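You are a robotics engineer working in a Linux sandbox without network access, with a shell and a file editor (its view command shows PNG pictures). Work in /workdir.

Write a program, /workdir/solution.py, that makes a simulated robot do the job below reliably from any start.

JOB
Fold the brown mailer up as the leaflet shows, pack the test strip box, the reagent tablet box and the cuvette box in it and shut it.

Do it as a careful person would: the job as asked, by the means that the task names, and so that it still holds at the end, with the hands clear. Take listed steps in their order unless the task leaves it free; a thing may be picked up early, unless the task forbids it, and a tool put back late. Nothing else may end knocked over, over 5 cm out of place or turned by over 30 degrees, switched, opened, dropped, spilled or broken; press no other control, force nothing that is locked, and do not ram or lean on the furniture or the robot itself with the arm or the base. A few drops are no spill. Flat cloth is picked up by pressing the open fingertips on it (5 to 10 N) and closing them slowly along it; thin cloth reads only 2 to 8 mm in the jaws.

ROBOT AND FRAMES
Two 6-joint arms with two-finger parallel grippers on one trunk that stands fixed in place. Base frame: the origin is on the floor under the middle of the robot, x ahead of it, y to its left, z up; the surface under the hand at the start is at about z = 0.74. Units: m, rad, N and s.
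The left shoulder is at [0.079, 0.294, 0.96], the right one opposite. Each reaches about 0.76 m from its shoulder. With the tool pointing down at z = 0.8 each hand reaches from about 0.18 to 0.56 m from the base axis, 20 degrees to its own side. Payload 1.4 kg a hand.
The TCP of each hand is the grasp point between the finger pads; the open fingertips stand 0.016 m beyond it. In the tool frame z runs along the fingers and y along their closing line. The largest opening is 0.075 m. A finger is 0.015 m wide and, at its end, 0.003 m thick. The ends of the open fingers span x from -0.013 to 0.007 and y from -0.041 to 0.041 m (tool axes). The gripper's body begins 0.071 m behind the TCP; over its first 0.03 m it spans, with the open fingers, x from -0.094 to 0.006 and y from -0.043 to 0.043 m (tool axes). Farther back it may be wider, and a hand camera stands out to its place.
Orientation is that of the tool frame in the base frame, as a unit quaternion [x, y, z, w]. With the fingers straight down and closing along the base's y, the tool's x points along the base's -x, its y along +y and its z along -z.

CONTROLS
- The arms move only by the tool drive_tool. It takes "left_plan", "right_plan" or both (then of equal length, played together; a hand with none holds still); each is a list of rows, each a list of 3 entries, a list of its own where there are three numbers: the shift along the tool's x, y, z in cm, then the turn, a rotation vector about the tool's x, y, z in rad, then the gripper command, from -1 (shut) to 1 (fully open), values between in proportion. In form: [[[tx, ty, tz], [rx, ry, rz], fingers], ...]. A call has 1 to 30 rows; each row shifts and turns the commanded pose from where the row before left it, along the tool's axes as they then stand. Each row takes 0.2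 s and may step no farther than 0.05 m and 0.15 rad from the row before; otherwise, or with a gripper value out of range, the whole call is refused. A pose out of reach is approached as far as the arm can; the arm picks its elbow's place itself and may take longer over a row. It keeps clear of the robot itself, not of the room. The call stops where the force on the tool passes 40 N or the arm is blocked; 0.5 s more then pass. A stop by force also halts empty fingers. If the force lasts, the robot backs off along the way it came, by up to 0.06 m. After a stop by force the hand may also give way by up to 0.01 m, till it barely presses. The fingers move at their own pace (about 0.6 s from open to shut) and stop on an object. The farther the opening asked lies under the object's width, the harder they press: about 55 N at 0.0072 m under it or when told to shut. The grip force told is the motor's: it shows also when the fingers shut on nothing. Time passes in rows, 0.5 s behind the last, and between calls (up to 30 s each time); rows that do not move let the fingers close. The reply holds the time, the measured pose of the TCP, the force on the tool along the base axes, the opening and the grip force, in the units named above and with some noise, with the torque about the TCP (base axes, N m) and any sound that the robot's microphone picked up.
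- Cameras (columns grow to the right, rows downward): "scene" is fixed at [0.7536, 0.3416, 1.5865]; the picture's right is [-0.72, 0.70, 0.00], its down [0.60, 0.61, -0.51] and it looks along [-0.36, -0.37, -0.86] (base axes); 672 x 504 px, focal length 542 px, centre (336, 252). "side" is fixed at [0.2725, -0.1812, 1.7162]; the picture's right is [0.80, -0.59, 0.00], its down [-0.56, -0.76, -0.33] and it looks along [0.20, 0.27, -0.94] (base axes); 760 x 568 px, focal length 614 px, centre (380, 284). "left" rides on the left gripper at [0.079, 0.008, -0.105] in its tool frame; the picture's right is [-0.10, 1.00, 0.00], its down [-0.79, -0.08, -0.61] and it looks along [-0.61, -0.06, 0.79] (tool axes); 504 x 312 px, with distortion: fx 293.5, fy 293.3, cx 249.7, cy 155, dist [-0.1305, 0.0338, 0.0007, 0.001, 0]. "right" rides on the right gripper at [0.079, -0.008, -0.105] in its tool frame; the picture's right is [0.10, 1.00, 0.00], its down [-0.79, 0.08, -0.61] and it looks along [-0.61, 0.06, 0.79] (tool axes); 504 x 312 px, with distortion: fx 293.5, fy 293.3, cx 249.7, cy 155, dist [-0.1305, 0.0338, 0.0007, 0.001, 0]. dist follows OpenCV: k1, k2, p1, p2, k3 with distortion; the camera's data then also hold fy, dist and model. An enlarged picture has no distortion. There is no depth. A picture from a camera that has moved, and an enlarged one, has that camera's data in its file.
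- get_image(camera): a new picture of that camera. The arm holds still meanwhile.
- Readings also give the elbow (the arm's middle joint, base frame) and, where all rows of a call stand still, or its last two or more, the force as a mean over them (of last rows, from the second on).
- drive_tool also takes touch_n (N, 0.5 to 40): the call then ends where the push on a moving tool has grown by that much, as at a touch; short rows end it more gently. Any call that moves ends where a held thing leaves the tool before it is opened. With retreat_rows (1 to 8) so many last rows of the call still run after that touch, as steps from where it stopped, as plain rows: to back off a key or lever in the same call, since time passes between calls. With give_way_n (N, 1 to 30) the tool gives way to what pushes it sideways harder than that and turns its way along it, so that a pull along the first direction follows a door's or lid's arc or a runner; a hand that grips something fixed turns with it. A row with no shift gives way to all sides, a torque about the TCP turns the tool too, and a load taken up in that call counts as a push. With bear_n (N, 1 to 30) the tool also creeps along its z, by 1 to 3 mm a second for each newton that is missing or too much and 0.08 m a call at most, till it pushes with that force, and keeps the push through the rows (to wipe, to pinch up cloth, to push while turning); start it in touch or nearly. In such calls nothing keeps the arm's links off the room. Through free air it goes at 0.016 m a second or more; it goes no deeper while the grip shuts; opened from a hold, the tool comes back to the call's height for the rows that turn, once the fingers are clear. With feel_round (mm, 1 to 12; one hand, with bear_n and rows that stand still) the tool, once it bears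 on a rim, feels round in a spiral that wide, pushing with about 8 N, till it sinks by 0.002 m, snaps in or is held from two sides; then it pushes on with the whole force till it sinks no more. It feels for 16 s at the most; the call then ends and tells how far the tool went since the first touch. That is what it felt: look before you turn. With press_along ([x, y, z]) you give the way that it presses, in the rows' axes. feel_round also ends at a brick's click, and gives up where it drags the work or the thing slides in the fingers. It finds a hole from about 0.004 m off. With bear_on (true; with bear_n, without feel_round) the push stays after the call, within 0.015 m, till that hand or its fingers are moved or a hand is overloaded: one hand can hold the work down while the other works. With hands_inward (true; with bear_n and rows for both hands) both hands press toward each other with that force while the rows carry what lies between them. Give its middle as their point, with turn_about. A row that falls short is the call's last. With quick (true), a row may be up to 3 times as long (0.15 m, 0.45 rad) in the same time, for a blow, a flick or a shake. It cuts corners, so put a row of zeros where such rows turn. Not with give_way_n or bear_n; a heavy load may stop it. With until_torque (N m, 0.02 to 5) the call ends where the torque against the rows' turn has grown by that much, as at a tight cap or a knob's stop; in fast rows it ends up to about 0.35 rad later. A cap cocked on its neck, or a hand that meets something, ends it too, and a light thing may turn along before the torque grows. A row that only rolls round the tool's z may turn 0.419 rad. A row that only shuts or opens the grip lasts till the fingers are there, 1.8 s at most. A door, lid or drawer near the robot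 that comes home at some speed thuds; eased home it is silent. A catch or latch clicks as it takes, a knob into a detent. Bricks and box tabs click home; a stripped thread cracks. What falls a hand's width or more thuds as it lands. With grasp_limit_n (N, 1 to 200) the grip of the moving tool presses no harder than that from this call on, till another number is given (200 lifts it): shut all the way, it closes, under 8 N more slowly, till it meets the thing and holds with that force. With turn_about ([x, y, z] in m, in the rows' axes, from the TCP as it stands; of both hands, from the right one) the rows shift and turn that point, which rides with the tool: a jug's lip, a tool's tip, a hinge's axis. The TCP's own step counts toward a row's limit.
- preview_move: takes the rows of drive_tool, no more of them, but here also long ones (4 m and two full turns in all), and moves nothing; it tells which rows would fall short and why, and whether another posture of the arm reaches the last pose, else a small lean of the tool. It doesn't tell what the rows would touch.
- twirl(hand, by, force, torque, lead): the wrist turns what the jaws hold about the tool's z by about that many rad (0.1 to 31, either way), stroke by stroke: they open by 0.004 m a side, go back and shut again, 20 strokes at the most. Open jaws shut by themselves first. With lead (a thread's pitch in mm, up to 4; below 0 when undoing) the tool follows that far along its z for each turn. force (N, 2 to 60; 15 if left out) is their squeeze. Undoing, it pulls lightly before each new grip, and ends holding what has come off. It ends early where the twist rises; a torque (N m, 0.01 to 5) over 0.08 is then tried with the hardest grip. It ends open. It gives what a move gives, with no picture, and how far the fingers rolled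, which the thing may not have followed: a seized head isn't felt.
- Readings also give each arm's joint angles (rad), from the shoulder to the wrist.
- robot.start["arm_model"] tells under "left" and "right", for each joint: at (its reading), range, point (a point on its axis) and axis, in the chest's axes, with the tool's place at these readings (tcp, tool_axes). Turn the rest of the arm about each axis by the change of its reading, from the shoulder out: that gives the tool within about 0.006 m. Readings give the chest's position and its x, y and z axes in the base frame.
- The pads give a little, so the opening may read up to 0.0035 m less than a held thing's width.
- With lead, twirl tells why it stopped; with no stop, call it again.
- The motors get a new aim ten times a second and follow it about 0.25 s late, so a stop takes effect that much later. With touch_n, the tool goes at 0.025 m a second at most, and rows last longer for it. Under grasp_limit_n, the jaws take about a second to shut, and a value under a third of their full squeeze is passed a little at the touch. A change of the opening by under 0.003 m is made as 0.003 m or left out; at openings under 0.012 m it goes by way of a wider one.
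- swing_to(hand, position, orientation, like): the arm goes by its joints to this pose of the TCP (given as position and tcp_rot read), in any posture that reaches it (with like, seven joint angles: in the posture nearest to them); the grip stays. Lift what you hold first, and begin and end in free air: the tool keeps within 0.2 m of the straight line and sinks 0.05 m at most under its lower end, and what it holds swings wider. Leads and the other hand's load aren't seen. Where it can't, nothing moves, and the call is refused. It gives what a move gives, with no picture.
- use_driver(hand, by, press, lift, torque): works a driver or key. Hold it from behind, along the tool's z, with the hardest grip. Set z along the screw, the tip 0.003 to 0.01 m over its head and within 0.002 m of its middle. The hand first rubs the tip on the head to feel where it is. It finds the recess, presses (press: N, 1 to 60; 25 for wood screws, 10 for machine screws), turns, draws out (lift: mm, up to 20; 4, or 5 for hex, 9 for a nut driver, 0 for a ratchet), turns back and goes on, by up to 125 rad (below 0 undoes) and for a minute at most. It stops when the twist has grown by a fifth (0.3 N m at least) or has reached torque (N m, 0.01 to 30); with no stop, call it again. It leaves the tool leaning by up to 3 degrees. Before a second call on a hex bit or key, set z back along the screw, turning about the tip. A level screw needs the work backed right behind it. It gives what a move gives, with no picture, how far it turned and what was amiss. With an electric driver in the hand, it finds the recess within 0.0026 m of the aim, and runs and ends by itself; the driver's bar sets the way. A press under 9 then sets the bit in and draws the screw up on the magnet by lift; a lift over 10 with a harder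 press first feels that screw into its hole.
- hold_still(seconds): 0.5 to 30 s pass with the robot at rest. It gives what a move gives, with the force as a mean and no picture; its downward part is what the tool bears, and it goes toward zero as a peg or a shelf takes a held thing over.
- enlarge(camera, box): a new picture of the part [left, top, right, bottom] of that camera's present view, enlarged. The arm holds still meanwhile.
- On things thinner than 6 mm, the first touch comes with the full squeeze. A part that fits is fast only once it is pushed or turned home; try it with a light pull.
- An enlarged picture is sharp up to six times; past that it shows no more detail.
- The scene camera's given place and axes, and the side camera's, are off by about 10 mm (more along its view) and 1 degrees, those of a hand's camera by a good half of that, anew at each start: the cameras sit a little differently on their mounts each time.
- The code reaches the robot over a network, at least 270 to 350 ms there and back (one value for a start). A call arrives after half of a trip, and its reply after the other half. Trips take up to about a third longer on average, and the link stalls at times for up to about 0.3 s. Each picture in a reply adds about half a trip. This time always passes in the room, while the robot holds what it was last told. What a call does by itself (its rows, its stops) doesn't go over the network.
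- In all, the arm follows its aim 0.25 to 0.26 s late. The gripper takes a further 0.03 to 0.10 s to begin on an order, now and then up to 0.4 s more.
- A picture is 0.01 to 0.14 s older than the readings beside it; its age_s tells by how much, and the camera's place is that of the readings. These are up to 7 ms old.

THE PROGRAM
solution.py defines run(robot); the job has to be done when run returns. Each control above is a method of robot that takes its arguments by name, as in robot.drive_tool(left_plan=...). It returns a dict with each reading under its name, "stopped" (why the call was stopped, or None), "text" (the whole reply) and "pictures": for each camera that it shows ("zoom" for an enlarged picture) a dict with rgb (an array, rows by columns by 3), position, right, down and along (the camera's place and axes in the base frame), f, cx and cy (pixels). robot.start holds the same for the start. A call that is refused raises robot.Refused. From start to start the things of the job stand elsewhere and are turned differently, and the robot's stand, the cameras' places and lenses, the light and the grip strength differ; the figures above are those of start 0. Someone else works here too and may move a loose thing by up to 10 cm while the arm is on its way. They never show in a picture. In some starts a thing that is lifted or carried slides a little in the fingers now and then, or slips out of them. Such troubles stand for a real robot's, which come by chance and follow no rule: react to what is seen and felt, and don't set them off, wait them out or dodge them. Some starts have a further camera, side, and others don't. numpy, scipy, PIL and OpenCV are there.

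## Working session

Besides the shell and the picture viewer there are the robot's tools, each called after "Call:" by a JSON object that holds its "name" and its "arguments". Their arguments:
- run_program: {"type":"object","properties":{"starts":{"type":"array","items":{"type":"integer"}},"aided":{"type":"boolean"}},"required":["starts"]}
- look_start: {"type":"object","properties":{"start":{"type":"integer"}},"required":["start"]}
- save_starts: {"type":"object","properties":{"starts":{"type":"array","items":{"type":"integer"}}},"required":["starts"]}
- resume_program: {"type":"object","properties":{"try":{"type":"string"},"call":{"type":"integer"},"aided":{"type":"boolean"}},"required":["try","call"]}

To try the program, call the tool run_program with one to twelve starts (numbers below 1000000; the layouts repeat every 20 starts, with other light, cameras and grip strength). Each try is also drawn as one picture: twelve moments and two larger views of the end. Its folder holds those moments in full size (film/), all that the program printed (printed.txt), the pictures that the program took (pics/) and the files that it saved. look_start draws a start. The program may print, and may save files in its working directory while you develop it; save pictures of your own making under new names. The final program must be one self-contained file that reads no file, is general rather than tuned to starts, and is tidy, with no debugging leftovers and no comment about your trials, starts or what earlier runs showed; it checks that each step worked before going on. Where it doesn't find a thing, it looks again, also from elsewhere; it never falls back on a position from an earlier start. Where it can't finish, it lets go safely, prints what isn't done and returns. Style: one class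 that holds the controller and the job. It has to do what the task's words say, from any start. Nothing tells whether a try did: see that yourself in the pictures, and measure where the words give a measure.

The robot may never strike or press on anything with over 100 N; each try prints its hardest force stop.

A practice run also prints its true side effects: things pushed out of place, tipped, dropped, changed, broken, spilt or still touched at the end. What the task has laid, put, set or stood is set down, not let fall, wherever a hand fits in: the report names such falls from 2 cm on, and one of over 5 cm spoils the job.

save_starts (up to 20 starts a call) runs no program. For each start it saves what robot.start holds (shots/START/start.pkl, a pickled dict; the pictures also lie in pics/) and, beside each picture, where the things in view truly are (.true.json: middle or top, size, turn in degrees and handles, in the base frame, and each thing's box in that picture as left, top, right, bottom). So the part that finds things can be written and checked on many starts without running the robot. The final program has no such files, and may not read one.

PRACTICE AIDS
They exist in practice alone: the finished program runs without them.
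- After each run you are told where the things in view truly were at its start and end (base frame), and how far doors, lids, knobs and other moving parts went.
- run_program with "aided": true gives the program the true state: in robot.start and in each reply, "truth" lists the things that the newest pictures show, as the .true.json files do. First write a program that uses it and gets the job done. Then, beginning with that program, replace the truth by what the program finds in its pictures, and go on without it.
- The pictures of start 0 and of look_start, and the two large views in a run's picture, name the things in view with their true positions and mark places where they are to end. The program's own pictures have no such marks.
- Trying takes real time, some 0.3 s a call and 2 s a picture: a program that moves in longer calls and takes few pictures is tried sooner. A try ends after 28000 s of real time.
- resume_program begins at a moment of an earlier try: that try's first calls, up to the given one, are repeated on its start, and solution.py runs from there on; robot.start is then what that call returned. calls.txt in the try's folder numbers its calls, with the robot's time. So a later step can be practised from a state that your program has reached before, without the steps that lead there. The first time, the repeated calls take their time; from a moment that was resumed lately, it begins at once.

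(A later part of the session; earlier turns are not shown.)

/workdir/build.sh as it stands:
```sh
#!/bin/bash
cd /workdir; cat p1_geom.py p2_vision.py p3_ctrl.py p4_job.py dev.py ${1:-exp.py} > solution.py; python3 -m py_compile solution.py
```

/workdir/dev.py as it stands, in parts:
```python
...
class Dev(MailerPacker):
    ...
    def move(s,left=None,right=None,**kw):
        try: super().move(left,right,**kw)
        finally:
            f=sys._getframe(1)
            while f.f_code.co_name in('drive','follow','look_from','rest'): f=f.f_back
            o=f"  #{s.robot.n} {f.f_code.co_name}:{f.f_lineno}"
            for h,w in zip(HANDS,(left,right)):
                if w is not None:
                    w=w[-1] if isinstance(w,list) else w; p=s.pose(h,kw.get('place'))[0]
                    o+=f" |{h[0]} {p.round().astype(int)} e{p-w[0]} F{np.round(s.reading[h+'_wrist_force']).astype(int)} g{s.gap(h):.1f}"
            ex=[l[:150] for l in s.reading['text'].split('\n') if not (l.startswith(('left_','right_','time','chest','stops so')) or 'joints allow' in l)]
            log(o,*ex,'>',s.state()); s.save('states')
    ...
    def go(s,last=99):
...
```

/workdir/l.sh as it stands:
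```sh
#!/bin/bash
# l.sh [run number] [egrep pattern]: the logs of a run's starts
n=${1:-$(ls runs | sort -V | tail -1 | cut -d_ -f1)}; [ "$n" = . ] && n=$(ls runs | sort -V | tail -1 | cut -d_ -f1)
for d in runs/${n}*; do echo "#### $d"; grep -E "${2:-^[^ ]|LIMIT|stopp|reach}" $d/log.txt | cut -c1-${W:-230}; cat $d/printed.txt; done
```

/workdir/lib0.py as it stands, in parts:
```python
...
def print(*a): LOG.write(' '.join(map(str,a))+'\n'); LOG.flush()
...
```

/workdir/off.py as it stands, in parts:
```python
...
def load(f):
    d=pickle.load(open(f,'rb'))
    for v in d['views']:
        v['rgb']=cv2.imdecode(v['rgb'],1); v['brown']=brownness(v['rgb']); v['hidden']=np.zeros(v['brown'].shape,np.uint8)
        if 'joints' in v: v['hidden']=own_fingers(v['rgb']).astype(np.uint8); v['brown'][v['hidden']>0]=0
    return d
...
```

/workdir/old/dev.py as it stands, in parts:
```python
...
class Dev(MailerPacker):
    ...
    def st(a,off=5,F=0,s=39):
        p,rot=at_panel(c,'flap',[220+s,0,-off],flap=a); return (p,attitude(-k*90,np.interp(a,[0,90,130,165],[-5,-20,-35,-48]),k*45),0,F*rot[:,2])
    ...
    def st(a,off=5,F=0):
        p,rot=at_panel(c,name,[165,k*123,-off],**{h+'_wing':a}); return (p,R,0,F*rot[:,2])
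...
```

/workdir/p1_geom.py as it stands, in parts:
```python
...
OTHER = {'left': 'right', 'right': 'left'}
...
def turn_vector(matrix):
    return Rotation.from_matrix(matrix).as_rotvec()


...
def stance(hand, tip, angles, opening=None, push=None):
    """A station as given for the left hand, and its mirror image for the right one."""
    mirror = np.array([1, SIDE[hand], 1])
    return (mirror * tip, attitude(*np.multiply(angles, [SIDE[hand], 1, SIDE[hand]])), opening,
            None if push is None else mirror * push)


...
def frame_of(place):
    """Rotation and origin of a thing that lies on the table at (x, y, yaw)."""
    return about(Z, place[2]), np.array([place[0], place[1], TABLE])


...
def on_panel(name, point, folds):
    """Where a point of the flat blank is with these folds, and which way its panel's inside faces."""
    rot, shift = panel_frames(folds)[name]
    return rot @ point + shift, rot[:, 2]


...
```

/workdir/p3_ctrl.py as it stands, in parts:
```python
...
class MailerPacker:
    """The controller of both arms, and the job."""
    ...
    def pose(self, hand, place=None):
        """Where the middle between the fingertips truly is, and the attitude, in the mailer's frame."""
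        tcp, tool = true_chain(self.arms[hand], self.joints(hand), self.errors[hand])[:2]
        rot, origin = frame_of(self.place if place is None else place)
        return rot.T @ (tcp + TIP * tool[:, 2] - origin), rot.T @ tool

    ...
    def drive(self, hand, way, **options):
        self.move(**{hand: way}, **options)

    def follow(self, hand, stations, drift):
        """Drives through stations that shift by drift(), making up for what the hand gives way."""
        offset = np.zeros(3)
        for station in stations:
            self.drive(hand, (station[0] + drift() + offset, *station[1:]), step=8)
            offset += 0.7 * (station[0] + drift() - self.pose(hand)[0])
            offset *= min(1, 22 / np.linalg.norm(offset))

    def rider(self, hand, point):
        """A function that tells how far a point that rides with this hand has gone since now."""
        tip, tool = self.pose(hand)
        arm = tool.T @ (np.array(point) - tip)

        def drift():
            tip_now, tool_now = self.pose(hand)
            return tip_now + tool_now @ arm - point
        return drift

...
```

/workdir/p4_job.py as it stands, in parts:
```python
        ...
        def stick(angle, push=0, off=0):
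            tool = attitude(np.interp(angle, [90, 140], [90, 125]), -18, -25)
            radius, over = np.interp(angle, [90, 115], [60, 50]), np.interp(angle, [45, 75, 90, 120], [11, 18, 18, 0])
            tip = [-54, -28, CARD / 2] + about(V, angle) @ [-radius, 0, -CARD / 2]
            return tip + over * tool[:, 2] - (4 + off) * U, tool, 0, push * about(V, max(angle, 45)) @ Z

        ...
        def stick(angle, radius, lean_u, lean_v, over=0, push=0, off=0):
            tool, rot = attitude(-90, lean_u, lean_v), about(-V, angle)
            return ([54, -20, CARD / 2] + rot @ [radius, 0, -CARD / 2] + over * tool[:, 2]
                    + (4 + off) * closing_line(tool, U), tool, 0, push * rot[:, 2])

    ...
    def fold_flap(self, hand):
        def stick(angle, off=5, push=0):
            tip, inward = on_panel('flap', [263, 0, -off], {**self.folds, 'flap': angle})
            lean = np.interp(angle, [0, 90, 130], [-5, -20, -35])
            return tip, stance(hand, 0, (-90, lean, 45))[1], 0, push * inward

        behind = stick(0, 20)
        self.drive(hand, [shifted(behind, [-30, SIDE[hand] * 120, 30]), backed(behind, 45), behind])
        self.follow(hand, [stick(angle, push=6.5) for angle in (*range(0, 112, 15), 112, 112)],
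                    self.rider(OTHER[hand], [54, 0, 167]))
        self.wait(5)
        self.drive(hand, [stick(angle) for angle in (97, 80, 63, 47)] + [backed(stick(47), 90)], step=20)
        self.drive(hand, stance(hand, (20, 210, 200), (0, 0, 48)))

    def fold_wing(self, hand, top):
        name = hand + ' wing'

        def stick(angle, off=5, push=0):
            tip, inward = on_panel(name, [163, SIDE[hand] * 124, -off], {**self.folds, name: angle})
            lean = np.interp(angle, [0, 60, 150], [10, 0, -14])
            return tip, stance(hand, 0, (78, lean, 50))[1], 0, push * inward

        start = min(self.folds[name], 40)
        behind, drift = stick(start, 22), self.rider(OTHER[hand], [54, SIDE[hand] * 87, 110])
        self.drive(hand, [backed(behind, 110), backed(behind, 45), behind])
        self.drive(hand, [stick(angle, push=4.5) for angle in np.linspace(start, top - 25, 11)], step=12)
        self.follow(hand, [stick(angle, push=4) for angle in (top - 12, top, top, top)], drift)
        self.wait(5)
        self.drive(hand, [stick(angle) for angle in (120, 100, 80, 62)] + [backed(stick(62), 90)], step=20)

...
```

```bash
cd /workdir && cat > st.py <<'E'
import pickle
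for f in ('p1_geom','p2_vision'): exec(open('/workdir/'+f+'.py').read())
exec(open('/workdir/p3_ctrl.py').read()+open('/workdir/p4_job.py').read())
np.set_printoptions(precision=1,suppress=True,linewidth=220)
def states(run):
    fh=open(f'/workdir/runs/{run}/states.pkl','rb'); out={}
    try:
        while 1:
            e=pickle.load(fh); s=MailerPacker.__new__(MailerPacker); s.__dict__.update(e); out[e['calls']]=s
    except EOFError: return out
def tpos(s,name):
    rot,o=frame_of(s.place); return rot.T@(np.array(s.truth[name]['centre'])*1000+[*s.bias[:2],0]-o)
E
cat > t1.py <<'E'
exec(open('st.py').read())
S=states('065_start16')
for a,b in ((380,391),(421,432)):
  s0=S[a]; tip,tool=s0.pose('left'); arm=tool.T@(np.array([54,0,167])-tip)
  for c in range(a,b):
    s=S[c]; t,r=s.pose('left'); T=s.truth
    print(c,'L',t,'rot',np.degrees(turn_vector(r@tool.T)),'hinge',t+r@arm,'lid',tpos(s,'brown mailer lid'),'flap',tpos(s,'brown mailer tuck flap'),T['brown mailer tuck flap']['now'],T['brown mailer lid']['now'],T['brown mailer back wall']['now'],'base',tpos(s,'brown mailer'),T['brown mailer']['tilt'],'R',s.pose('right')[0])
print(S[380].truth['brown mailer lid'])
E
python3 t1.py
```

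```text
380 L [ 52.1  69.9 119.1] rot [0. 0. 0.] hinge [ 54.   0. 167.] lid [ 51.   -0.8 115. ] flap [ 50.   -0.7 194. ] 0.7 0.5 89.7 base [-3.   0.2  2. ] 0 R [ 78.2   1.7 211.7]
381 L [ 51.6  69.7 119.3] rot [-0.1 -0.3 -0.2] hinge [ 53.   -0.1 167.2] lid [ 49.   -0.7 115. ] flap [ 45.   -0.4 194. ] 7.0 1.0 89.7 base [-4.   0.2  2. ] 0 R [ 48.4   1.7 207.1]
382 L [ 50.7  69.1 119.3] rot [-0.2 -0.5 -0.4] hinge [ 51.6  -0.7 167.3] lid [ 48.   -1.6 115. ] flap [ 43.   -1.3 194. ] 8.2 1.2 89.7 base [-6.  -0.7  2. ] 0 R [ 45.7   0.6 207.8]
383 L [ 48.8  68.3 119.2] rot [-0.1 -0.3 -1.2] hinge [ 49.   -1.6 167.1] lid [ 44.9  -2.4 115. ] flap [ 37.9  -2.1 194. ] 11.5 1.3 89.7 base [-9.  -0.5  2. ] 0 R [ 39.5  -0.5 206.6]
384 L [ 48.5  67.9 119.3] rot [-0.  -0.5 -1.1] hinge [ 48.5  -2.  167.2] lid [ 43.9  -3.4 115. ] flap [ 32.9  -2.8 193. ] 19.0 1.4 89.7 base [-9.  -0.5  1. ] 0 R [ 31.6  -0.5 205. ]
385 L [ 48.5  67.9 119.2] rot [-0.  -0.4 -1.2] hinge [ 48.5  -2.  167.2] lid [ 43.9  -3.4 115. ] flap [ 29.9  -2.6 191. ] 27.4 1.4 89.8 base [-9.  -0.5  1. ] 0 R [ 24.4  -0.9 201.4]
386 L [ 48.4  67.9 119.3] rot [-0.2 -0.5 -1.2] hinge [ 48.3  -1.9 167.3] lid [ 43.9  -3.4 115. ] flap [ 25.9  -2.4 188. ] 38.0 1.4 89.8 base [-9.  -0.5  1. ] 0 R [ 21.5  -2.3 191.6]
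387 L [ 48.4  67.9 119.2] rot [-0.2 -0.5 -1.2] hinge [ 48.3  -1.9 167.2] lid [ 43.9  -3.4 115. ] flap [ 22.9  -2.2 185. ] 46.2 1.4 89.8 base [-9.  -0.5  1. ] 0 R [ 20.4  -1.4 184.6]
388 L [ 48.4  67.9 119.2] rot [-0.2 -0.5 -1.2] hinge [ 48.3  -1.9 167.2] lid [ 43.9  -3.4 115. ] flap [ 19.9  -2.1 181. ] 57.3 1.4 89.8 base [-9.  -0.5  1. ] 0 R [ 19.8  -0.1 177.8]
389 L [ 48.4  67.9 119.2] rot [-0.2 -0.5 -1.2] hinge [ 48.3  -1.9 167.2] lid [ 43.9  -3.4 115. ] flap [ 18.9  -2.  179. ] 61.9 1.4 89.8 base [-9.  -0.5  2. ] 0 R [ 21.8   1.5 174. ]
390 L [ 48.4  67.9 119.2] rot [-0.2 -0.4 -1.3] hinge [ 48.4  -1.9 167.2] lid [ 43.9  -3.4 115. ] flap [ 17.9  -2.  179. ] 62.6 1.3 89.8 base [-9.  -0.5  2. ] 0 R [ 23.3   2.  173.3]
421 L [ 51.7  70.5 118.9] rot [0. 0. 0.] hinge [ 54.   0. 167.] lid [ 50.   -0.8 115. ] flap [ 35.   -0.3 189. ] 34.8 -0.1 89.9 base [-4.   0.1  2. ] 0 R [ 77.4   2.3 211.4]
422 L [ 51.7  70.5 118.9] rot [0. 0. 0.] hinge [ 54.   0. 167.] lid [ 50.   -0.8 115. ] flap [ 35.   -0.3 189. ] 34.8 -0.1 89.9 base [-4.   0.1  2. ] 0 R [ 38.4   1.8 205.6]
423 L [ 51.7  70.5 118.9] rot [0. 0. 0.] hinge [ 54.   0. 167.] lid [ 50.   -0.8 115. ] flap [ 35.   -0.3 189. ] 34.8 -0.1 89.9 base [-4.   0.1  2. ] 0 R [ 40.7  -1.5 206.2]
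424 L [ 51.7  70.5 118.9] rot [0. 0. 0.] hinge [ 54.   0. 167.] lid [ 50.   -0.8 115. ] flap [ 35.   -0.3 189. ] 34.8 -0.1 89.9 base [-4.   0.1  1. ] 0 R [ 36.   -2.8 203. ]
425 L [ 51.7  70.5 118.9] rot [0. 0. 0.] hinge [ 54.   0. 167.] lid [ 50.   -0.8 115. ] flap [ 34.   -0.2 189. ] 37.7 -0.1 89.9 base [-4.   0.1  1. ] 0 R [ 31.8  -2.2 199.3]
426 L [ 51.7  70.5 118.9] rot [ 0.  -0.  -0.1] hinge [ 53.9  -0.  166.9] lid [ 50.   -0.8 115. ] flap [ 31.   -0.1 186. ] 44.8 -0.0 89.9 base [-4.   0.1  1. ] 0 R [ 28.3  -0.7 194.8]
427 L [ 51.6  70.5 119. ] rot [-0.1 -0.  -0.2] hinge [ 53.6   0.  167.1] lid [ 50.   -0.8 115. ] flap [ 28.  -0. 183.] 54.3 0.1 89.9 base [-4.   0.1  1. ] 0 R [ 25.    0.7 188.9]
428 L [ 51.6  70.5 119. ] rot [-0.1 -0.  -0.2] hinge [ 53.6   0.  167.1] lid [ 50.   -0.8 115. ] flap [ 25.    0.1 178. ] 65.0 0.2 89.9 base [-4.   0.1  2. ] 0 R [ 23.4   2.5 182.2]
429 L [ 51.6  70.5 118.9] rot [-0.  -0.1 -0.1] hinge [ 53.6  -0.  167. ] lid [ 50.   -0.8 115. ] flap [ 23.    0.2 167. ] 89.1 0.2 89.9 base [-4.   0.1  2. ] 0 R [ 19.6   2.9 170.9]
430 L [ 51.7  70.5 119. ] rot [-0.1 -0.2 -0.1] hinge [ 53.8   0.  167.1] lid [ 50.   -0.8 115. ] flap [ 25.    0.1 157. ] 112.5 0.3 89.9 base [-4.   0.1  2. ] 0 R [  6.6  -1.  153.4]
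431 L [ 51.7  70.5 119. ] rot [-0.1 -0.2 -0.1] hinge [ 53.8   0.  167.1] lid [ 50.   -0.8 115. ] flap [ 25.    0.1 157. ] 112.6 0.3 89.9 base [-4.   0.1  2. ] 0 R [  7.8  -2.2 153.6]
{'name': 'brown mailer lid', 'centre': [0.44, 0.0, 0.855], 'moves': 'turns', 'axis': [0.05, -1.0, 0.0], 'pivot': [0.44, 0.0, 0.803], 'now': 0.5, 'shut_open': [90.0, 0.0]}
```

```bash
cd /workdir && cat > t1.py <<'E'
exec(open('st.py').read())
S=states('065_start16')
for a,b,h,name,tn,pt,hp in ((380,391,'right','flap','tuck flap',[263,0,-5],[54,0,167]),(421,432,'right','flap','tuck flap',[263,0,-5],[54,0,167]),(400,406,'right','right wing','right lid wing',[163,-124,-5],[54,-87,110]),(460,466,'left','left wing','left lid wing',[163,124,-5],[54,87,110])):
  o=OTHER[h]; s0=S[a]; tip,tool=s0.pose(o); arm=tool.T@(np.array(hp)-tip)
  A=np.arange(-30,190); tips=np.array([on_panel(name,pt,{**s0.folds,name:x})[0] for x in A])
  for c in range(a,b):
    s=S[c]; t,r=s.pose(o); T=s.truth; d=t+r@arm-hp; m=tips+d-s.pose(h)[0]; k=np.linalg.norm(m,axis=1).argmin()
    print(c,name,'true',T['brown mailer '+tn]['now'],'reached',A[k],'miss',m[k],'drift',d)
E
python3 t1.py
```

```text
380 flap true 0.7 reached -17 miss [-2.9 -1.7 -5.2] drift [0. 0. 0.]
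381 flap true 7.0 reached 19 miss [-0.8 -1.8  3.5] drift [-1.  -0.1  0.2]
382 flap true 8.2 reached 21 miss [-0.8 -1.3  2.7] drift [-2.4 -0.7  0.3]
383 flap true 11.5 reached 26 miss [-1.  -1.1  2.7] drift [-5.  -1.6  0.1]
384 flap true 19.0 reached 36 miss [-0.6 -1.5  1.5] drift [-5.5 -2.   0.2]
385 flap true 27.4 reached 47 miss [-0.5 -1.1  0.7] drift [-5.5 -2.   0.2]
386 flap true 38.0 reached 60 miss [-4.8  0.3  3.8] drift [-5.7 -1.9  0.3]
387 flap true 46.2 reached 70 miss [-8.  -0.5  4.4] drift [-5.7 -1.9  0.2]
388 flap true 57.3 reached 81 miss [-10.8  -1.8   3.6] drift [-5.7 -1.9  0.2]
389 flap true 61.9 reached 87 miss [-13.9  -3.4   3. ] drift [-5.7 -1.9  0.2]
390 flap true 62.6 reached 88 miss [-15.6  -3.9   2.9] drift [-5.6 -1.9  0.2]
421 flap true 34.8 reached -19 miss [-2.5 -2.3 -5.4] drift [ 0.  0. -0.]
422 flap true 34.8 reached 32 miss [-1.  -1.8  1.9] drift [ 0.  0. -0.]
423 flap true 34.8 reached 29 miss [-1.1  1.5  2.1] drift [ 0.  0. -0.]
424 flap true 34.8 reached 36 miss [-1.3  2.8  3.1] drift [ 0.  0. -0.]
425 flap true 37.7 reached 44 miss [-2.3  2.2  3.7] drift [ 0.  0. -0.]
426 flap true 44.8 reached 52 miss [-3.6  0.7  4.3] drift [-0.1 -0.  -0.1]
427 flap true 54.3 reached 63 miss [-6.1 -0.6  4.1] drift [-0.4  0.   0.1]
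428 flap true 65.0 reached 73 miss [-8.3 -2.5  4.3] drift [-0.4  0.   0.1]
429 flap true 89.1 reached 93 miss [-8.6 -2.9  1. ] drift [-0.4 -0.   0. ]
430 flap true 112.5 reached 115 miss [5.9 1.1 2. ] drift [-0.2  0.   0.1]
431 flap true 112.6 reached 116 miss [5.  2.3 1.1] drift [-0.2  0.   0.1]
400 right wing true 0.1 reached -26 miss [-3.6  5.4 -0.6] drift [0. 0. 0.]
401 right wing true 129.7 reached 137 miss [-2.7  2.2 -2.9] drift [0.1 0.4 0.1]
402 right wing true 141.4 reached 150 miss [-2.1  2.1 -3.4] drift [ 0.7  0.5 -0. ]
403 right wing true 149.9 reached 160 miss [-0.8  1.4 -1.7] drift [ 1.1  0.5 -0.2]
404 right wing true 148.1 reached 158 miss [0.2 0.1 0.3] drift [ 1.5  0.5 -0. ]
405 right wing true 147.5 reached 157 miss [-0.1 -0.1  0.4] drift [ 1.5  0.6 -0. ]
460 left wing true 9.2 reached -12 miss [-1.5 -4.6  0.8] drift [ 0.  0. -0.]
461 left wing true 132.5 reached 138 miss [ 0.1  0.1 -2.2] drift [ 0.3 -0.3  0.1]
462 left wing true 143.2 reached 151 miss [-0.5 -0.2 -1.9] drift [ 0.3 -0.3  0.1]
463 left wing true 148.6 reached 162 miss [-0.2 -0.3 -0.7] drift [-0.2  0.2 -0.3]
464 left wing true 147.6 reached 160 miss [-0.  -0.3  0.1] drift [ 0.3 -0.  -0.3]
465 left wing true 147.6 reached 160 miss [-0.1 -0.1  0.1] drift [ 0.3 -0.  -0.3]
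```

```bash
cd /workdir && python3 - <<'E'
p=open('p3_ctrl.py').read()
old=p[p.index("    def follow(self"):p.index("    def rider(self")]
new='''    def sweep(self, hand, stick, start, end, drift):
        """Pushes a panel round its crease, which shifts by drift(), from the angle start to end.

        stick(angle) gives the station. The finger is kept on its arc, a little ahead of where it has got to.
        """
        angles = np.arange(start - 20, end + 20)
        arc = np.array([stick(angle)[0] for angle in angles])
        reached, offset = start, np.zeros(3)
        for _ in range(int(end - start) // 10 + 3):
            tip, tool, opening, push = stick(min(reached + 14, end))
            self.drive(hand, (tip + drift() + offset, tool, opening, push), step=8)
            misses = arc + drift() - self.pose(hand)[0]
            nearest = np.linalg.norm(misses, axis=1).argmin()
            offset += 0.7 * misses[nearest] + push * (angles[nearest] < reached + 5)
            offset *= min(1, 22 / np.linalg.norm(offset))
            reached = max(reached, angles[nearest])
            if reached >= end:
                return

'''
p=p.replace(old,new)
open('p3_ctrl.py','w').write(p)
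p=open('p4_job.py').read()
p=p.replace('''            return tip, stance(hand, 0, (-90, lean, 45))[1], 0, push * inward

        behind = stick(0, 20)''','''            return tip - 5 * U, stance(hand, 0, (-90, lean, 45))[1], 0, push * inward

        start = np.clip(self.folds['flap'] - 10, 0, 30)
        behind = stick(start, 25)''')
p=p.replace('''        self.follow(hand, [stick(angle, push=6.5) for angle in (*range(0, 112, 15), 112, 112)],
                    self.rider(OTHER[hand], [54, 0, 167]))
''','''        self.sweep(hand, partial(stick, push=5.5), start, 110, self.rider(OTHER[hand], [54, 0, 167]))
''')
p=p.replace('''        self.follow(hand, [stick(angle, push=4) for angle in (top - 12, top, top, top)], drift)
''','''        self.sweep(hand, partial(stick, push=4), top - 25, top, drift)
''')
open('p4_job.py','w').write(p)
p=open('dev.py').read()
p=p.replace("'drive','follow'","'drive','sweep'")
open('dev.py','w').write(p)
E
cat > exp.py <<'E'
def run(robot):
    Dev(robot).go()
E
./build.sh
```

```text
(no output)
```

Call:
{"name": "run_program", "arguments": {"starts": [19,2,10,8], "aided": true}}

```text
start 19: the program ran to its end; ended at 384 s after 236 calls; force stops 3, the hardest at 40 N; side effects: none; picture: runs/066_start19/film.png
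truly, at the start (base frame, m): brown mailer middle [0.284, -0.007, 0.741], turned -101.0 degrees; test strip box middle [0.465, 0.225, 0.748], turned 109.0 degrees; brown mailer inside top [0.288, -0.008, 0.743], turned -101.0 degrees; reagent tablet box middle [0.216, 0.263, 0.749], turned -5.0 degrees; cuvette box middle [0.356, -0.413, 0.748], turned -119.0 degrees; brown mailer right outer wall middle [0.259, -0.134, 0.741], turned to -0.0 degrees (shut 90.0, open 0.0); brown mailer right wall top middle [0.252, -0.167, 0.741], turned to 0.0 degrees (shut 90.0, open 0.0); brown mailer right front ear middle [0.18, -0.108, 0.741], turned to -0.0 degrees (shut 90.0, open 0.0); brown mailer right back ear middle [0.343, -0.14, 0.741], turned to 0.0 degrees (shut 90.0, open 0.0); brown mailer front wall middle [0.202, 0.009, 0.741], turned to 0.0 degrees (shut 90.0, open 0.0); brown mailer right inner wall middle [0.246, -0.2, 0.741], turned to 0.0 degrees (shut 90.0, open 0.0); brown mailer back wall middle [0.367, -0.024, 0.741], turned to -0.0 degrees (shut 90.0, open 0.0); brown mailer left wall top middle [0.316, 0.152, 0.741], turned to 0.0 degrees (shut 90.0, open 0.0); brown mailer left inner wall middle [0.323, 0.185, 0.741], turned to 0.0 degrees (shut 90.0, open 0.0); brown mailer left outer wall middle [0.31, 0.119, 0.741], turned to -0.0 degrees (shut 90.0, open 0.0); brown mailer left front ear middle [0.226, 0.125, 0.741], turned to -0.0 degrees (shut 90.0, open 0.0)
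truly, at the end (base frame, m): brown mailer middle [0.413, -0.002, 0.741], turned -88.0 degrees; test strip box middle [0.378, 0.431, 0.748], turned 91.0 degrees; brown mailer inside top [0.417, -0.001, 0.743], turned -88.0 degrees; reagent tablet box middle [0.486, 0.433, 0.749], turned -90.0 degrees; cuvette box middle [0.356, -0.413, 0.748], turned -119.0 degrees; brown mailer left inner wall middle [0.405, 0.194, 0.742], turned to -0.1 degrees (shut 90.0, open 0.0); brown mailer right inner wall middle [0.421, -0.198, 0.742], turned to -0.1 degrees (shut 90.0, open 0.0); brown mailer left wall top middle [0.406, 0.161, 0.742], turned to 0.3 degrees (shut 90.0, open 0.0); brown mailer right front ear middle [0.337, -0.123, 0.753], turned to 0.1 degrees (shut 90.0, open 0.0); brown mailer right wall top middle [0.42, -0.164, 0.742], turned to 0.3 degrees (shut 90.0, open 0.0); brown mailer left front ear middle [0.328, 0.114, 0.753], turned to 0.9 degrees (shut 90.0, open 0.0); brown mailer left outer wall middle [0.408, 0.127, 0.742], turned to 0.1 degrees (shut 90.0, open 0.0); brown mailer right outer wall middle [0.418, -0.131, 0.742], turned to 0.2 degrees (shut 90.0, open 0.0); brown mailer left back ear middle [0.482, 0.12, 0.763], turned to 1.0 degrees (shut 90.0, open 0.0); brown mailer right back ear middle [0.492, -0.117, 0.762], turned to 0.0 degrees (shut 90.0, open 0.0); brown mailer left lid wing middle [0.54, 0.113, 0.825], turned to 11.9 degrees (shut 90.0, open 0.0)
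truly, parts that move: brown mailer right outer wall turns from 90 (shut) to 0 (open) degrees: -0 at the start, -0.1 to 0.6 on the way, 0.2 at the end; brown mailer right wall top turns from 90 (shut) to 0 (open) degrees: 0 at the start, 0 to 0.8 on the way, 0.3 at the end; brown mailer right front ear turns from 90 (shut) to 0 (open) degrees: -0 at the start, -0 to 0.1 on the way, 0.1 at the end; brown mailer right back ear turns from 90 (shut) to 0 (open) degrees: 0 at the start, -0.2 to 0 on the way, 0 at the end; brown mailer front wall turns from 90 (shut) to 0 (open) degrees: 0 at the start, 0 to 36.6 on the way, 23.6 at the end; brown mailer right inner wall turns from 90 (shut) to 0 (open) degrees: 0 at the start, -0.1 to 0 on the way, -0.1 at the end; brown mailer back wall turns from 90 (shut) to 0 (open) degrees: -0 at the start, -0 to 98 on the way, 45.4 at the end; brown mailer left wall top turns from 90 (shut) to 0 (open) degrees: 0 at the start, 0 to 0.7 on the way, 0.3 at the end

start 2: the program ran to its end; ended at 670 s after 343 calls; force stops 2, the hardest at 43 N; side effects: none; picture: runs/066_start2/film.png
truly, at the start (base frame, m): brown mailer middle [0.39, 0.005, 0.741], turned -73.0 degrees; test strip box middle [0.538, 0.283, 0.748], turned 91.0 degrees; brown mailer inside top [0.394, 0.006, 0.743], turned -73.0 degrees; reagent tablet box middle [0.669, 0.327, 0.749], turned -153.0 degrees; cuvette box middle [0.362, -0.331, 0.748], turned -63.0 degrees; brown mailer front wall middle [0.31, -0.02, 0.741], turned to -0.0 degrees (shut 90.0, open 0.0); brown mailer right front ear middle [0.346, -0.133, 0.741], turned to -0.0 degrees (shut 90.0, open 0.0); brown mailer left front ear middle [0.276, 0.094,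 0.741], turned to -0.0 degrees (shut 90.0, open 0.0); brown mailer right outer wall middle [0.429, -0.118, 0.741], turned to -0.0 degrees (shut 90.0, open 0.0); brown mailer right wall top middle [0.439, -0.151, 0.741], turned to 0.0 degrees (shut 90.0, open 0.0); brown mailer left outer wall middle [0.352, 0.128, 0.741], turned to -0.0 degrees (shut 90.0, open 0.0); brown mailer right inner wall middle [0.448, -0.183, 0.741], turned to 0.0 degrees (shut 90.0, open 0.0); brown mailer back wall middle [0.471, 0.03, 0.741], turned to -0.0 degrees (shut 90.0, open 0.0); brown mailer left wall top middle [0.342, 0.16, 0.741], turned to 0.0 degrees (shut 90.0, open 0.0); brown mailer right back ear middle [0.505, -0.084, 0.741], turned to 0.0 degrees (shut 90.0, open 0.0); brown mailer left inner wall middle [0.332, 0.192, 0.741], turned to 0.0 degrees (shut 90.0, open 0.0)
truly, at the end (base frame, m): brown mailer middle [0.318, 0.008, 0.741], turned -77.0 degrees; test strip box middle [0.373, 0.435, 0.748], turned 91.0 degrees; brown mailer inside top [0.322, 0.008, 0.743], turned -77.0 degrees; reagent tablet box middle [0.485, 0.433, 0.749], turned 91.0 degrees; cuvette box middle [0.382, -0.428, 0.748], turned -91.0 degrees; brown mailer right front ear middle [0.308, -0.103, 0.772], turned to 64.2 degrees (shut 90.0, open 0.0); brown mailer right lid wing middle [0.414, -0.083, 0.854], turned to 0.6 degrees (shut 90.0, open 0.0); brown mailer left wall top middle [0.287, 0.14, 0.792], turned to 54.8 degrees (shut 90.0, open 0.0); brown mailer right wall top middle [0.354, -0.151, 0.742], turned to 1.0 degrees (shut 90.0, open 0.0); brown mailer right inner wall middle [0.362, -0.184, 0.743], turned to 1.1 degrees (shut 90.0, open 0.0); brown mailer left inner wall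 middle [0.294, 0.112, 0.808], turned to 50.5 degrees (shut 90.0, open 0.0); brown mailer right outer wall middle [0.347, -0.118, 0.742], turned to 0.0 degrees (shut 90.0, open 0.0); brown mailer right back ear middle [0.375, -0.079, 0.775], turned to 85.6 degrees (shut 90.0, open 0.0); brown mailer left front ear middle [0.265, 0.093, 0.772], turned to 88.4 degrees (shut 90.0, open 0.0); brown mailer left outer wall middle [0.292, 0.122, 0.765], turned to 50.9 degrees (shut 90.0, open 0.0); brown mailer left lid wing middle [0.362, 0.13, 0.854], turned to 7.9 degrees (shut 90.0, open 0.0)
truly, parts that move: brown mailer front wall turns from 90 (shut) to 0 (open) degrees: -0 at the start, -0.2 to 146.2 on the way, 86.4 at the end; brown mailer right front ear turns from 90 (shut) to 0 (open) degrees: -0 at the start, -27.3 to 149.8 on the way, 64.2 at the end; brown mailer left front ear turns from 90 (shut) to 0 (open) degrees: -0 at the start, -27.3 to 156.5 on the way, 88.4 at the end; brown mailer right outer wall turns from 90 (shut) to 0 (open) degrees: -0 at the start, -0.1 to 3.5 on the way, 0 at the end; brown mailer right wall top turns from 90 (shut) to 0 (open) degrees: 0 at the start, 0 to 1.5 on the way, 1 at the end; brown mailer left outer wall turns from 90 (shut) to 0 (open) degrees: -0 at the start, -0.1 to 90.4 on the way, 50.9 at the end; brown mailer right inner wall turns from 90 (shut) to 0 (open) degrees: 0 at the start, -0.1 to 1.1 on the way, 1.1 at the end; brown mailer back wall turns from 90 (shut) to 0 (open) degrees: -0 at the start, -0 to 148.3 on the way, 78.3 at the end

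start 10: the program ran to its end; ended at 93 s after 70 calls; force stops 0; side effects: none; picture: runs/066_start10/film.png
truly, at the start (base frame, m): brown mailer middle [0.353, 0.018, 0.741], turned -55.0 degrees; test strip box middle [0.402, 0.495, 0.748], turned 142.0 degrees; brown mailer inside top [0.356, 0.02, 0.743], turned -55.0 degrees; reagent tablet box middle [0.535, 0.368, 0.749], turned -17.0 degrees; cuvette box middle [0.565, -0.22, 0.748], turned -134.0 degrees; brown mailer right front ear middle [0.352, -0.127, 0.741], turned to -0.0 degrees (shut 90.0, open 0.0); brown mailer front wall middle [0.284, -0.03, 0.741], turned to 0.0 degrees (shut 90.0, open 0.0); brown mailer right outer wall middle [0.426, -0.088, 0.741], turned to -0.0 degrees (shut 90.0, open 0.0); brown mailer right wall top middle [0.446, -0.116, 0.741], turned to 0.0 degrees (shut 90.0, open 0.0); brown mailer left back ear middle [0.354, 0.163, 0.741], turned to 0.0 degrees (shut 90.0, open 0.0); brown mailer right inner wall middle [0.465, -0.143, 0.741], turned to 0.0 degrees (shut 90.0, open 0.0); brown mailer left inner wall middle [0.241, 0.179, 0.741], turned to 0.0 degrees (shut 90.0, open 0.0); brown mailer left wall top middle [0.26, 0.152, 0.741], turned to 0.0 degrees (shut 90.0, open 0.0); brown mailer left lid wing middle [0.428, 0.203, 0.741], turned to 0.0 degrees (shut 90.0, open 0.0); brown mailer left outer wall middle [0.279, 0.124, 0.741], turned to -0.0 degrees (shut 90.0, open 0.0); brown mailer right back ear middle [0.489, -0.032, 0.741], turned to 0.0 degrees (shut 90.0, open 0.0)
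truly, at the end (base frame, m): brown mailer middle [0.353, 0.018, 0.741], turned -55.0 degrees; test strip box middle [0.402, 0.495, 0.748], turned 142.0 degrees; brown mailer inside top [0.356, 0.02, 0.743], turned -55.0 degrees; reagent tablet box middle [0.535, 0.368, 0.749], turned -17.0 degrees; cuvette box middle [0.565, -0.22, 0.748], turned -134.0 degrees; brown mailer right wall top middle [0.446, -0.116, 0.741], turned to 0.0 degrees (shut 90.0, open 0.0); brown mailer right inner wall middle [0.465, -0.143, 0.741], turned to 0.0 degrees (shut 90.0, open 0.0); brown mailer left wall top middle [0.26, 0.152, 0.741], turned to 0.0 degrees (shut 90.0, open 0.0); brown mailer right outer wall middle [0.426, -0.088, 0.741], turned to -0.0 degrees (shut 90.0, open 0.0); brown mailer left inner wall middle [0.241, 0.179, 0.741], turned to 0.0 degrees (shut 90.0, open 0.0); brown mailer left outer wall middle [0.279, 0.124, 0.741], turned to -0.0 degrees (shut 90.0, open 0.0); brown mailer right front ear middle [0.352, -0.127, 0.741], turned to -0.0 degrees (shut 90.0, open 0.0); brown mailer left front ear middle [0.217, 0.068, 0.741], turned to -0.0 degrees (shut 90.0, open 0.0); brown mailer right back ear middle [0.489, -0.032, 0.741], turned to 0.0 degrees (shut 90.0, open 0.0); brown mailer left back ear middle [0.354, 0.163, 0.741], turned to 0.0 degrees (shut 90.0, open 0.0); brown mailer front wall middle [0.284, -0.03, 0.741], turned to 0.0 degrees (shut 90.0, open 0.0)
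truly, parts that move: brown mailer right front ear turns from 90 (shut) to 0 (open) degrees: -0 at the start, -0 to -0 on the way, -0 at the end; brown mailer front wall turns from 90 (shut) to 0 (open) degrees: 0 at the start, 0 to 0 on the way, 0 at the end; brown mailer right outer wall turns from 90 (shut) to 0 (open) degrees: -0 at the start, -0 to -0 on the way, -0 at the end; brown mailer right wall top turns from 90 (shut) to 0 (open) degrees: 0 at the start, 0 to 0 on the way, 0 at the end; brown mailer left back ear turns from 90 (shut) to 0 (open) degrees: 0 at the start, 0 to 0 on the way, 0 at the end; brown mailer right inner wall turns from 90 (shut) to 0 (open) degrees: 0 at the start, 0 to 0 on the way, 0 at the end; brown mailer left inner wall turns from 90 (shut) to 0 (open) degrees: 0 at the start, 0 to 0 on the way, 0 at the end; brown mailer left wall top turns from 90 (shut) to 0 (open) degrees: 0 at the start, 0 to 0 on the way, 0 at the end

start 8: the program ran to its end; ended at 102 s after 74 calls; force stops 0; side effects: none; picture: runs/066_start8/film.png
truly, at the start (base frame, m): brown mailer middle [0.304, 0.031, 0.741], turned -95.0 degrees; test strip box middle [0.247, 0.391, 0.748], turned -85.0 degrees; brown mailer inside top [0.308, 0.031, 0.743], turned -95.0 degrees; reagent tablet box middle [0.548, 0.32, 0.749], turned 169.0 degrees; cuvette box middle [0.213, -0.333, 0.748], turned 149.0 degrees; brown mailer left inner wall middle [0.322, 0.226, 0.741], turned to 0.0 degrees (shut 90.0, open 0.0); brown mailer left wall top middle [0.319, 0.193, 0.741], turned to 0.0 degrees (shut 90.0, open 0.0); brown mailer left outer wall middle [0.316, 0.159, 0.741], turned to -0.0 degrees (shut 90.0, open 0.0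); brown mailer right outer wall middle [0.293, -0.098, 0.741], turned to -0.0 degrees (shut 90.0, open 0.0); brown mailer right front ear middle [0.211, -0.08, 0.741], turned to -0.0 degrees (shut 90.0, open 0.0); brown mailer front wall middle [0.221, 0.038, 0.741], turned to 0.0 degrees (shut 90.0, open 0.0); brown mailer left back ear middle [0.398, 0.142, 0.741], turned to 0.0 degrees (shut 90.0, open 0.0); brown mailer right wall top middle [0.29, -0.131, 0.741], turned to 0.0 degrees (shut 90.0, open 0.0); brown mailer left front ear middle [0.232, 0.156, 0.741], turned to -0.0 degrees (shut 90.0, open 0.0); brown mailer right back ear middle [0.377, -0.095, 0.741], turned to 0.0 degrees (shut 90.0, open 0.0); brown mailer right inner wall middle [0.287, -0.164, 0.741], turned to 0.0 degrees (shut 90.0, open 0.0)
truly, at the end (base frame, m): brown mailer middle [0.304, 0.031, 0.741], turned -95.0 degrees; test strip box middle [0.247, 0.391, 0.748], turned -85.0 degrees; brown mailer inside top [0.308, 0.031, 0.743], turned -95.0 degrees; reagent tablet box middle [0.548, 0.32, 0.749], turned 169.0 degrees; cuvette box middle [0.213, -0.333, 0.748], turned 149.0 degrees; brown mailer left wall top middle [0.319, 0.193, 0.741], turned to 0.0 degrees (shut 90.0, open 0.0); brown mailer right wall top middle [0.29, -0.131, 0.741], turned to 0.0 degrees (shut 90.0, open 0.0); brown mailer left inner wall middle [0.322, 0.226, 0.741], turned to 0.0 degrees (shut 90.0, open 0.0); brown mailer right inner wall middle [0.287, -0.164, 0.741], turned to 0.0 degrees (shut 90.0, open 0.0); brown mailer left outer wall middle [0.316, 0.159, 0.741], turned to -0.0 degrees (shut 90.0, open 0.0); brown mailer right outer wall middle [0.293, -0.098, 0.741], turned to -0.0 degrees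 (shut 90.0, open 0.0); brown mailer left front ear middle [0.232, 0.156, 0.741], turned to -0.0 degrees (shut 90.0, open 0.0); brown mailer right front ear middle [0.211, -0.08, 0.741], turned to -0.0 degrees (shut 90.0, open 0.0); brown mailer right back ear middle [0.377, -0.095, 0.741], turned to 0.0 degrees (shut 90.0, open 0.0); brown mailer left back ear middle [0.398, 0.142, 0.741], turned to 0.0 degrees (shut 90.0, open 0.0); brown mailer front wall middle [0.221, 0.038, 0.741], turned to 0.0 degrees (shut 90.0, open 0.0)
truly, parts that move: brown mailer left inner wall turns from 90 (shut) to 0 (open) degrees: 0 at the start, 0 to 0 on the way, 0 at the end; brown mailer left wall top turns from 90 (shut) to 0 (open) degrees: 0 at the start, 0 to 0 on the way, 0 at the end; brown mailer left outer wall turns from 90 (shut) to 0 (open) degrees: -0 at the start, -0 to -0 on the way, -0 at the end; brown mailer right outer wall turns from 90 (shut) to 0 (open) degrees: -0 at the start, -0 to -0 on the way, -0 at the end; brown mailer right front ear turns from 90 (shut) to 0 (open) degrees: -0 at the start, -0 to -0 on the way, -0 at the end; brown mailer front wall turns from 90 (shut) to 0 (open) degrees: 0 at the start, 0 to 0 on the way, 0 at the end; brown mailer left back ear turns from 90 (shut) to 0 (open) degrees: 0 at the start, 0 to 0 on the way, 0 at the end; brown mailer right wall top turns from 90 (shut) to 0 (open) degrees: 0 at the start, 0 to 0 on the way, 0 at the end
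```

```bash
cd /workdir; ./l.sh 066
```

```text
#### runs/066_start10
== 0 find the mailer: call 0 t 0 real 0
C cost 1.8 shots 12 coarse [342.  30.  36.] -> [350.4  17.4  34.6] bias [-2.6 -0.6 -0.4]
== 1 make room for folding650.4232317117815: call 28 t 35 real 49
B search {'tsb': (0, []), 'rtb': (3, [array([535.6, 365.2,  72. ])]), 'cb': (4, [array([ 567.3, -215.3,  -44. ])])}
B search {'tsb': (0, []), 'rtb': (3, [array([535.1, 366.7,  73. ])]), 'cb': (4, [array([ 567.7, -214.8,  -44. ])])}
B search {'tsb': (0, []), 'rtb': (3, [array([535.3, 367. ,  72.5])]), 'cb': (4, [array([ 566.4, -215.6,  -45. ])])}
X FAILED make room for folding Trouble('the test strip box was not found')
#### runs/066_start19
== 0 find the mailer: call 0 t 0 real 0
C cost 2.3 shots 12 coarse [276.  -6. -12.] -> [282.4  -9.5 -11.6] bias [-1.6 -2.5 -0.6]
== 1 make room for folding590.400502863866: call 28 t 32 real 45
B search {'tsb': (4, [array([468.9, 221.8,  20.5])]), 'rtb': (4, [array([218.1, 259. ,  84.5])]), 'cb': (1, [array([ 350.6, -410. ,  -27. ])])}
B #44 tsb 0.97 [465.2 224.4  19. ] err [1.8 1.9 0.6]
B #50 tsb 0.93 [381.7 430.4   0. ] err [ 5.3  1.9 -0.4]
B #52 rtb 0.98 [215.9 263.  -94.5] err [1.5 2.5 1.1]
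B #56 rtb 0.97 [305.8 292.3 -94.5] err [2.4 3.8 1.1]
B #62 rtb 0.96 [486.6 433.5  -0.5] err [2.2 2.9 0.1]
B #64 cb 0.47 [752.7  36.   88.5] err [398.3 451.5 -61.9] 0.61 [600.2 -32.6 -74. ] err [245.8 382.9 -44.4] 0.85 [ 354.9 -412.7  -28. ] err [0.5 2.8 1.6]
== 2 prise the back wall up: call 65 t 100 real 136
S #76 [288.3   2.3  -3.9] err [-1.1  0.8  0.7] 
S #102 [288.7   2.2  -4. ] err [-2.7  0.7  0.6] back=15 floor=15
== 3 lift the back wall: call 102 t 154 real 241
S #118 [289.7   3.3  -4.2] err [-0.7  0.8  0.3] back=50 lw=12
== 4 prise the front wall up: call 118 t 188 real 296
S #129 [346.7   1.8  -1.2] err [0.3 0.3 0.4] back=50(46) lw=12
S #155 [345.6   2.5  -0.6] err [-0.8  1.  -0. ] front=14 back=46 lw=12
== 5 fold the front wall: call 155 t 245 real 376
S #166 [388.9   0.2   1.1] err [-0.5  0.7  0.6] front=14 back=46 lw=12
  #170 overfold_front:1048 |r [-99 -23  37] e[-83.3   4.7   9.1] F[ 2  1 -1] g0.0 stopped in row 16 (left hand): the force on the tool passed its limit at 40 N (the readings are from after the stop); the commanded pose is now the 
X let_go Interrupted('stopped in row 16 (left hand): the force on the tool passed its limit at 40 N (the readings are from after the stop); the commanded pose is now the measured one')
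S #182 [399.9  -1.3   2. ] err [-0.5  1.2  0.6] front=22 back=46 lw=12
  #186 overfold_front:1048 |r [-98 -24  37] e[-82.1   3.8   9. ] F[ 1  2 -2] g0.0 stopped in row 14 (left hand): the force on the tool passed its limit at 40 N (the readings are from after the stop); the commanded pose is now the 
X let_go Interrupted('stopped in row 14 (left hand): the force on the tool passed its limit at 40 N (the readings are from after the stop); the commanded pose is now the measured one')
S #198 [409.8  -2.7   2.6] err [-0.6  0.8  0.2] front=22 back=46 lw=12
S #209 [402.   -1.3   1.3] err [-0.4  0.2 -0.1] front=22 back=46 lw=12
S #220 [401.6  -1.3   1.4] err [ 0.2  0.2 -0.1] front=22 back=46 lw=12
  #224 overfold_front:1048 |r [-98 -23  37] e[-82.8   4.6   9.7] F[ 1  1 -2] g0.0 stopped in row 15 (left hand): the force on the tool passed its limit at 40 N (the readings are from after the stop); the commanded pose is now the 
X let_go Interrupted('stopped in row 15 (left hand): the force on the tool passed its limit at 40 N (the readings are from after the stop); the commanded pose is now the measured one')
S #236 [411.4  -3.5   2.1] err [-0.   1.   0.6] front=24 back=45 lw=12
X FAILED fold the front wall Trouble('stopped in row 15 (left hand): the force on the tool passed its limit at 40 N (the readings are from after the stop); the commanded pose is now the measured one')
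#### runs/066_start2
== 0 find the mailer: call 0 t 0 real 0
C cost 1.8 shots 12 coarse [390.  12.  16.] -> [390.9   0.4  16.5] bias [ 0.9 -4.6 -0.5]
== 1 make room for folding770.9156624558171: call 28 t 36 real 50
B search {'tsb': (4, [array([549.1, 280. ,  -1.5])]), 'rtb': (3, [array([670.2, 320. , -62. ])]), 'cb': (2, [array([ 355.2, -332.5,   25. ])])}
B #44 tsb 0.94 [543.2 276.2   2. ] err [ 4.3 -2.2  1.5]
B #50 tsb 0.94 [381.4 431.8   0. ] err [ 7.5  1.3 -0.5]
B #52 rtb 0.83 [666.4 321.7 -62. ] err [-3.5 -0.7  1.5]
B #56 rtb 0.87 [575.1 325.9 -63. ] err [1.2 0.5 0.5]
B #62 rtb 0.97 [491.  428.5  -1. ] err [ 5.1  0.1 -1.5]
B #64 cb 0.46 [ 775.7 -256.1   63. ] err [412.7  79.4  36.5] 0.57 [771.9  68.5 -88.5] err [409.  404.1  65. ] 0.93 [ 359.7 -331.5   28.5] err [-3.2  4.1  2. ]
B #70 cb 0.91 [ 379.6 -428.1    2. ] err [-3.3  4.5  3.5]
== 2 prise the back wall up: call 71 t 128 real 174
S #82 [358.4  -1.1   2.9] err [-1.5  0.5 -0.6] 
S #108 [359.1  -0.5   2.9] err [-2.8  1.1 -0.7] back=15 floor=15
== 3 lift the back wall: call 108 t 187 real 283
S #124 [360.7   1.9   2.4] err [-1.2  0.4 -0.1] back=50 lw=13 lid=1
== 4 prise the front wall up: call 124 t 223 real 333
S #150 [360.8   2.1   2.4] err [-1.1  0.6 -0.2] front=14 back=50 lw=13 lid=1
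== 5 fold the front wall: call 150 t 263 real 394
S #161 [386.7  -0.1   0.7] err [-0.2  0.5  0.1] front=14 back=50(46) lw=13 lid=1
  #165 overfold_front:1048 |r [-98 -26  36] e[-82.1   2.1   8.5] F[ 2  1 -1] g0.0 stopped in row 17 (left hand): the force on the tool passed its limit at 40 N (the readings are from after the stop); the commanded pose is now the 
X let_go Interrupted('stopped in row 17 (left hand): the force on the tool passed its limit at 40 N (the readings are from after the stop); the commanded pose is now the measured one')
S #177 [397.1  -1.1   1.6] err [-0.8  0.5  0.1] front=23 back=46 lw=13
S #193 [397.3  -0.8   1.6] err [-0.6  0.7  0.1] front=86 rfe=-12 lfe=-12 back=46 lw=13
== 6 fold the back wall: call 193 t 351 real 503
S #211 [396.8  -0.8   1.5] err [-1.1  0.7  0. ] front=69 rfe=-12 lfe=-12 back=88 rbe=-12 lbe=-12 lw=8(14) lid=5
== 7 fold the left front ear in: call 211 t 394 real 583
S #228 [400.9  -0.5   1.3] err [-1.   0.  -0.3] front=86 rfe=-12 lfe=92(84) back=86 rbe=-12 lbe=-12 lw=8(14) lid=5
== 8 fold the right front ear in: call 228 t 434 real 650
S #245 [401.9   1.3   2.4] err [-1.   0.9 -0.2] front=86 rfe=88(84) lfe=92(84) back=85 rbe=-12 lbe=-12 lw=8(14) lid=5
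== 9 fold the left back ear in: call 245 t 473 real 725
S #262 [396.7   0.6   2.4] err [-0.2  1.2 -0.1] front=86 rfe=88(84) lfe=92(84) back=83 rbe=-12 lbe=84(89) lw=8(14) lid=5
== 10 fold the right back ear in: call 262 t 513 real 796
S #279 [387.2   2.5   2.2] err [-0.7  1.1 -0.3] front=86 rfe=88(84) lfe=92(84) back=82 rbe=86(91) lbe=84(89) lw=8(14) lid=4
== 11 roll the left wall: call 279 t 553 real 870
S #288 [388.1   2.4   2.6] err [-0.8  0.   0. ] front=87 rfe=88(84) lfe=92(84) back=82 rbe=86(91) lbe=84(89) lw=8(14) lid=4
  #308 roll_side:1189 |l [-12  89  22] e[-3.6 -4.8 10.6] F[-3  3 18] g17.0 stopped in row 2 (left hand): the force on the tool passed its limit at 43 N (the readings are from after the stop); the commanded pose is now the mea > lo
X let_go Interrupted('stopped in row 2 (left hand): the force on the tool passed its limit at 43 N (the readings are from after the stop); the commanded pose is now the measured one')
S #320 [322.2   1.8   9.9] err [ 1.3  2.4 -0.6] front=84(88) rfe=64(84) lfe=89(84) lo=51(0) back=86(79) lt=55(0) rbe=86(91) li=51(0) lbe=84(89) lw=8(14) lid=4
S #329 [290.   18.3  18.5] err [-32.9  19.9   8. ] front=88 rfe=64(84) lfe=88(84) lo=51(0) back=78 lt=55(0) rbe=86(91) li=51(0) lbe=84(89) lw=8(14) lid=4
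  #333 roll_side:1176 |l [ 70 178  62] e[ 78.4 -72.   50.9] F[ 3  0 -2] g0.0 |r [-43 -73  31] e[ 10.3 -11.6 -17.5] F[3 1 5] g2.6 left hand out of reach, approached as far as the arm can: row 1 (row 1: the arm would meet the robot'
X let_go Interrupted('a pose was out of reach')
  #334 let_go:669 |l [300 209  62] e[ 24.8 -72.1 -48.2] F[ 2  1 -2] g14.1 |r [273 -64  32] e[ -8.9  51.8 -72.9] F[-1 -1  0] g16.3 right hand out of reach, approached as far as the arm can: row 1 (row 1: the arm can't take that pos
  #343 survey:780 |l [-25 183 127] e[15.5 -7.5 17.4] F[ 4 -4  5] g74.9 |r [ -33 -186  119] e[7.1 3.6 9.1] F[0 0 1] g74.6 left hand out of reach, approached as far as the arm can: row 6 (row 6: the arm would meet the robot's body; 
X FAILED roll the left wall Interrupted('a pose was out of reach')
#### runs/066_start8
== 0 find the mailer: call 0 t 0 real 0
C cost 2.0 shots 12 coarse [312.  30.  -4.] -> [306.2  32.9  -4.7] bias [2.2 1.9 0.3]
== 1 make room for folding602.1740930714162: call 28 t 34 real 49
B search {'tsb': (1, [array([774.2, 365.9,   1. ])]), 'rtb': (5, [array([549.4, 321.6,  80. ])]), 'cb': (3, [array([ 211. , -328.4,   60.5])])}
B #44 tsb 0.48 [769.2 363.6  -4.5] err [520.1 -29.3  -9.8]
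B search {'tsb': (1, [array([774.5, 366.4,   1. ])]), 'rtb': (5, [array([549.3, 323.3,  79.5])]), 'cb': (3, [array([ 210.6, -328.1,   60. ])])}
B #60 tsb 0.48 [769.  362.9  -7.5] err [519.8 -30.  -12.8]
B search {'tsb': (1, [array([773.5, 365.8,   1. ])]), 'rtb': (6, [array([549.6, 322.6,  79.5])]), 'cb': (3, [array([ 210.6, -328.4,   59.5])])}
X FAILED make room for folding Trouble('the test strip box was not found')
```

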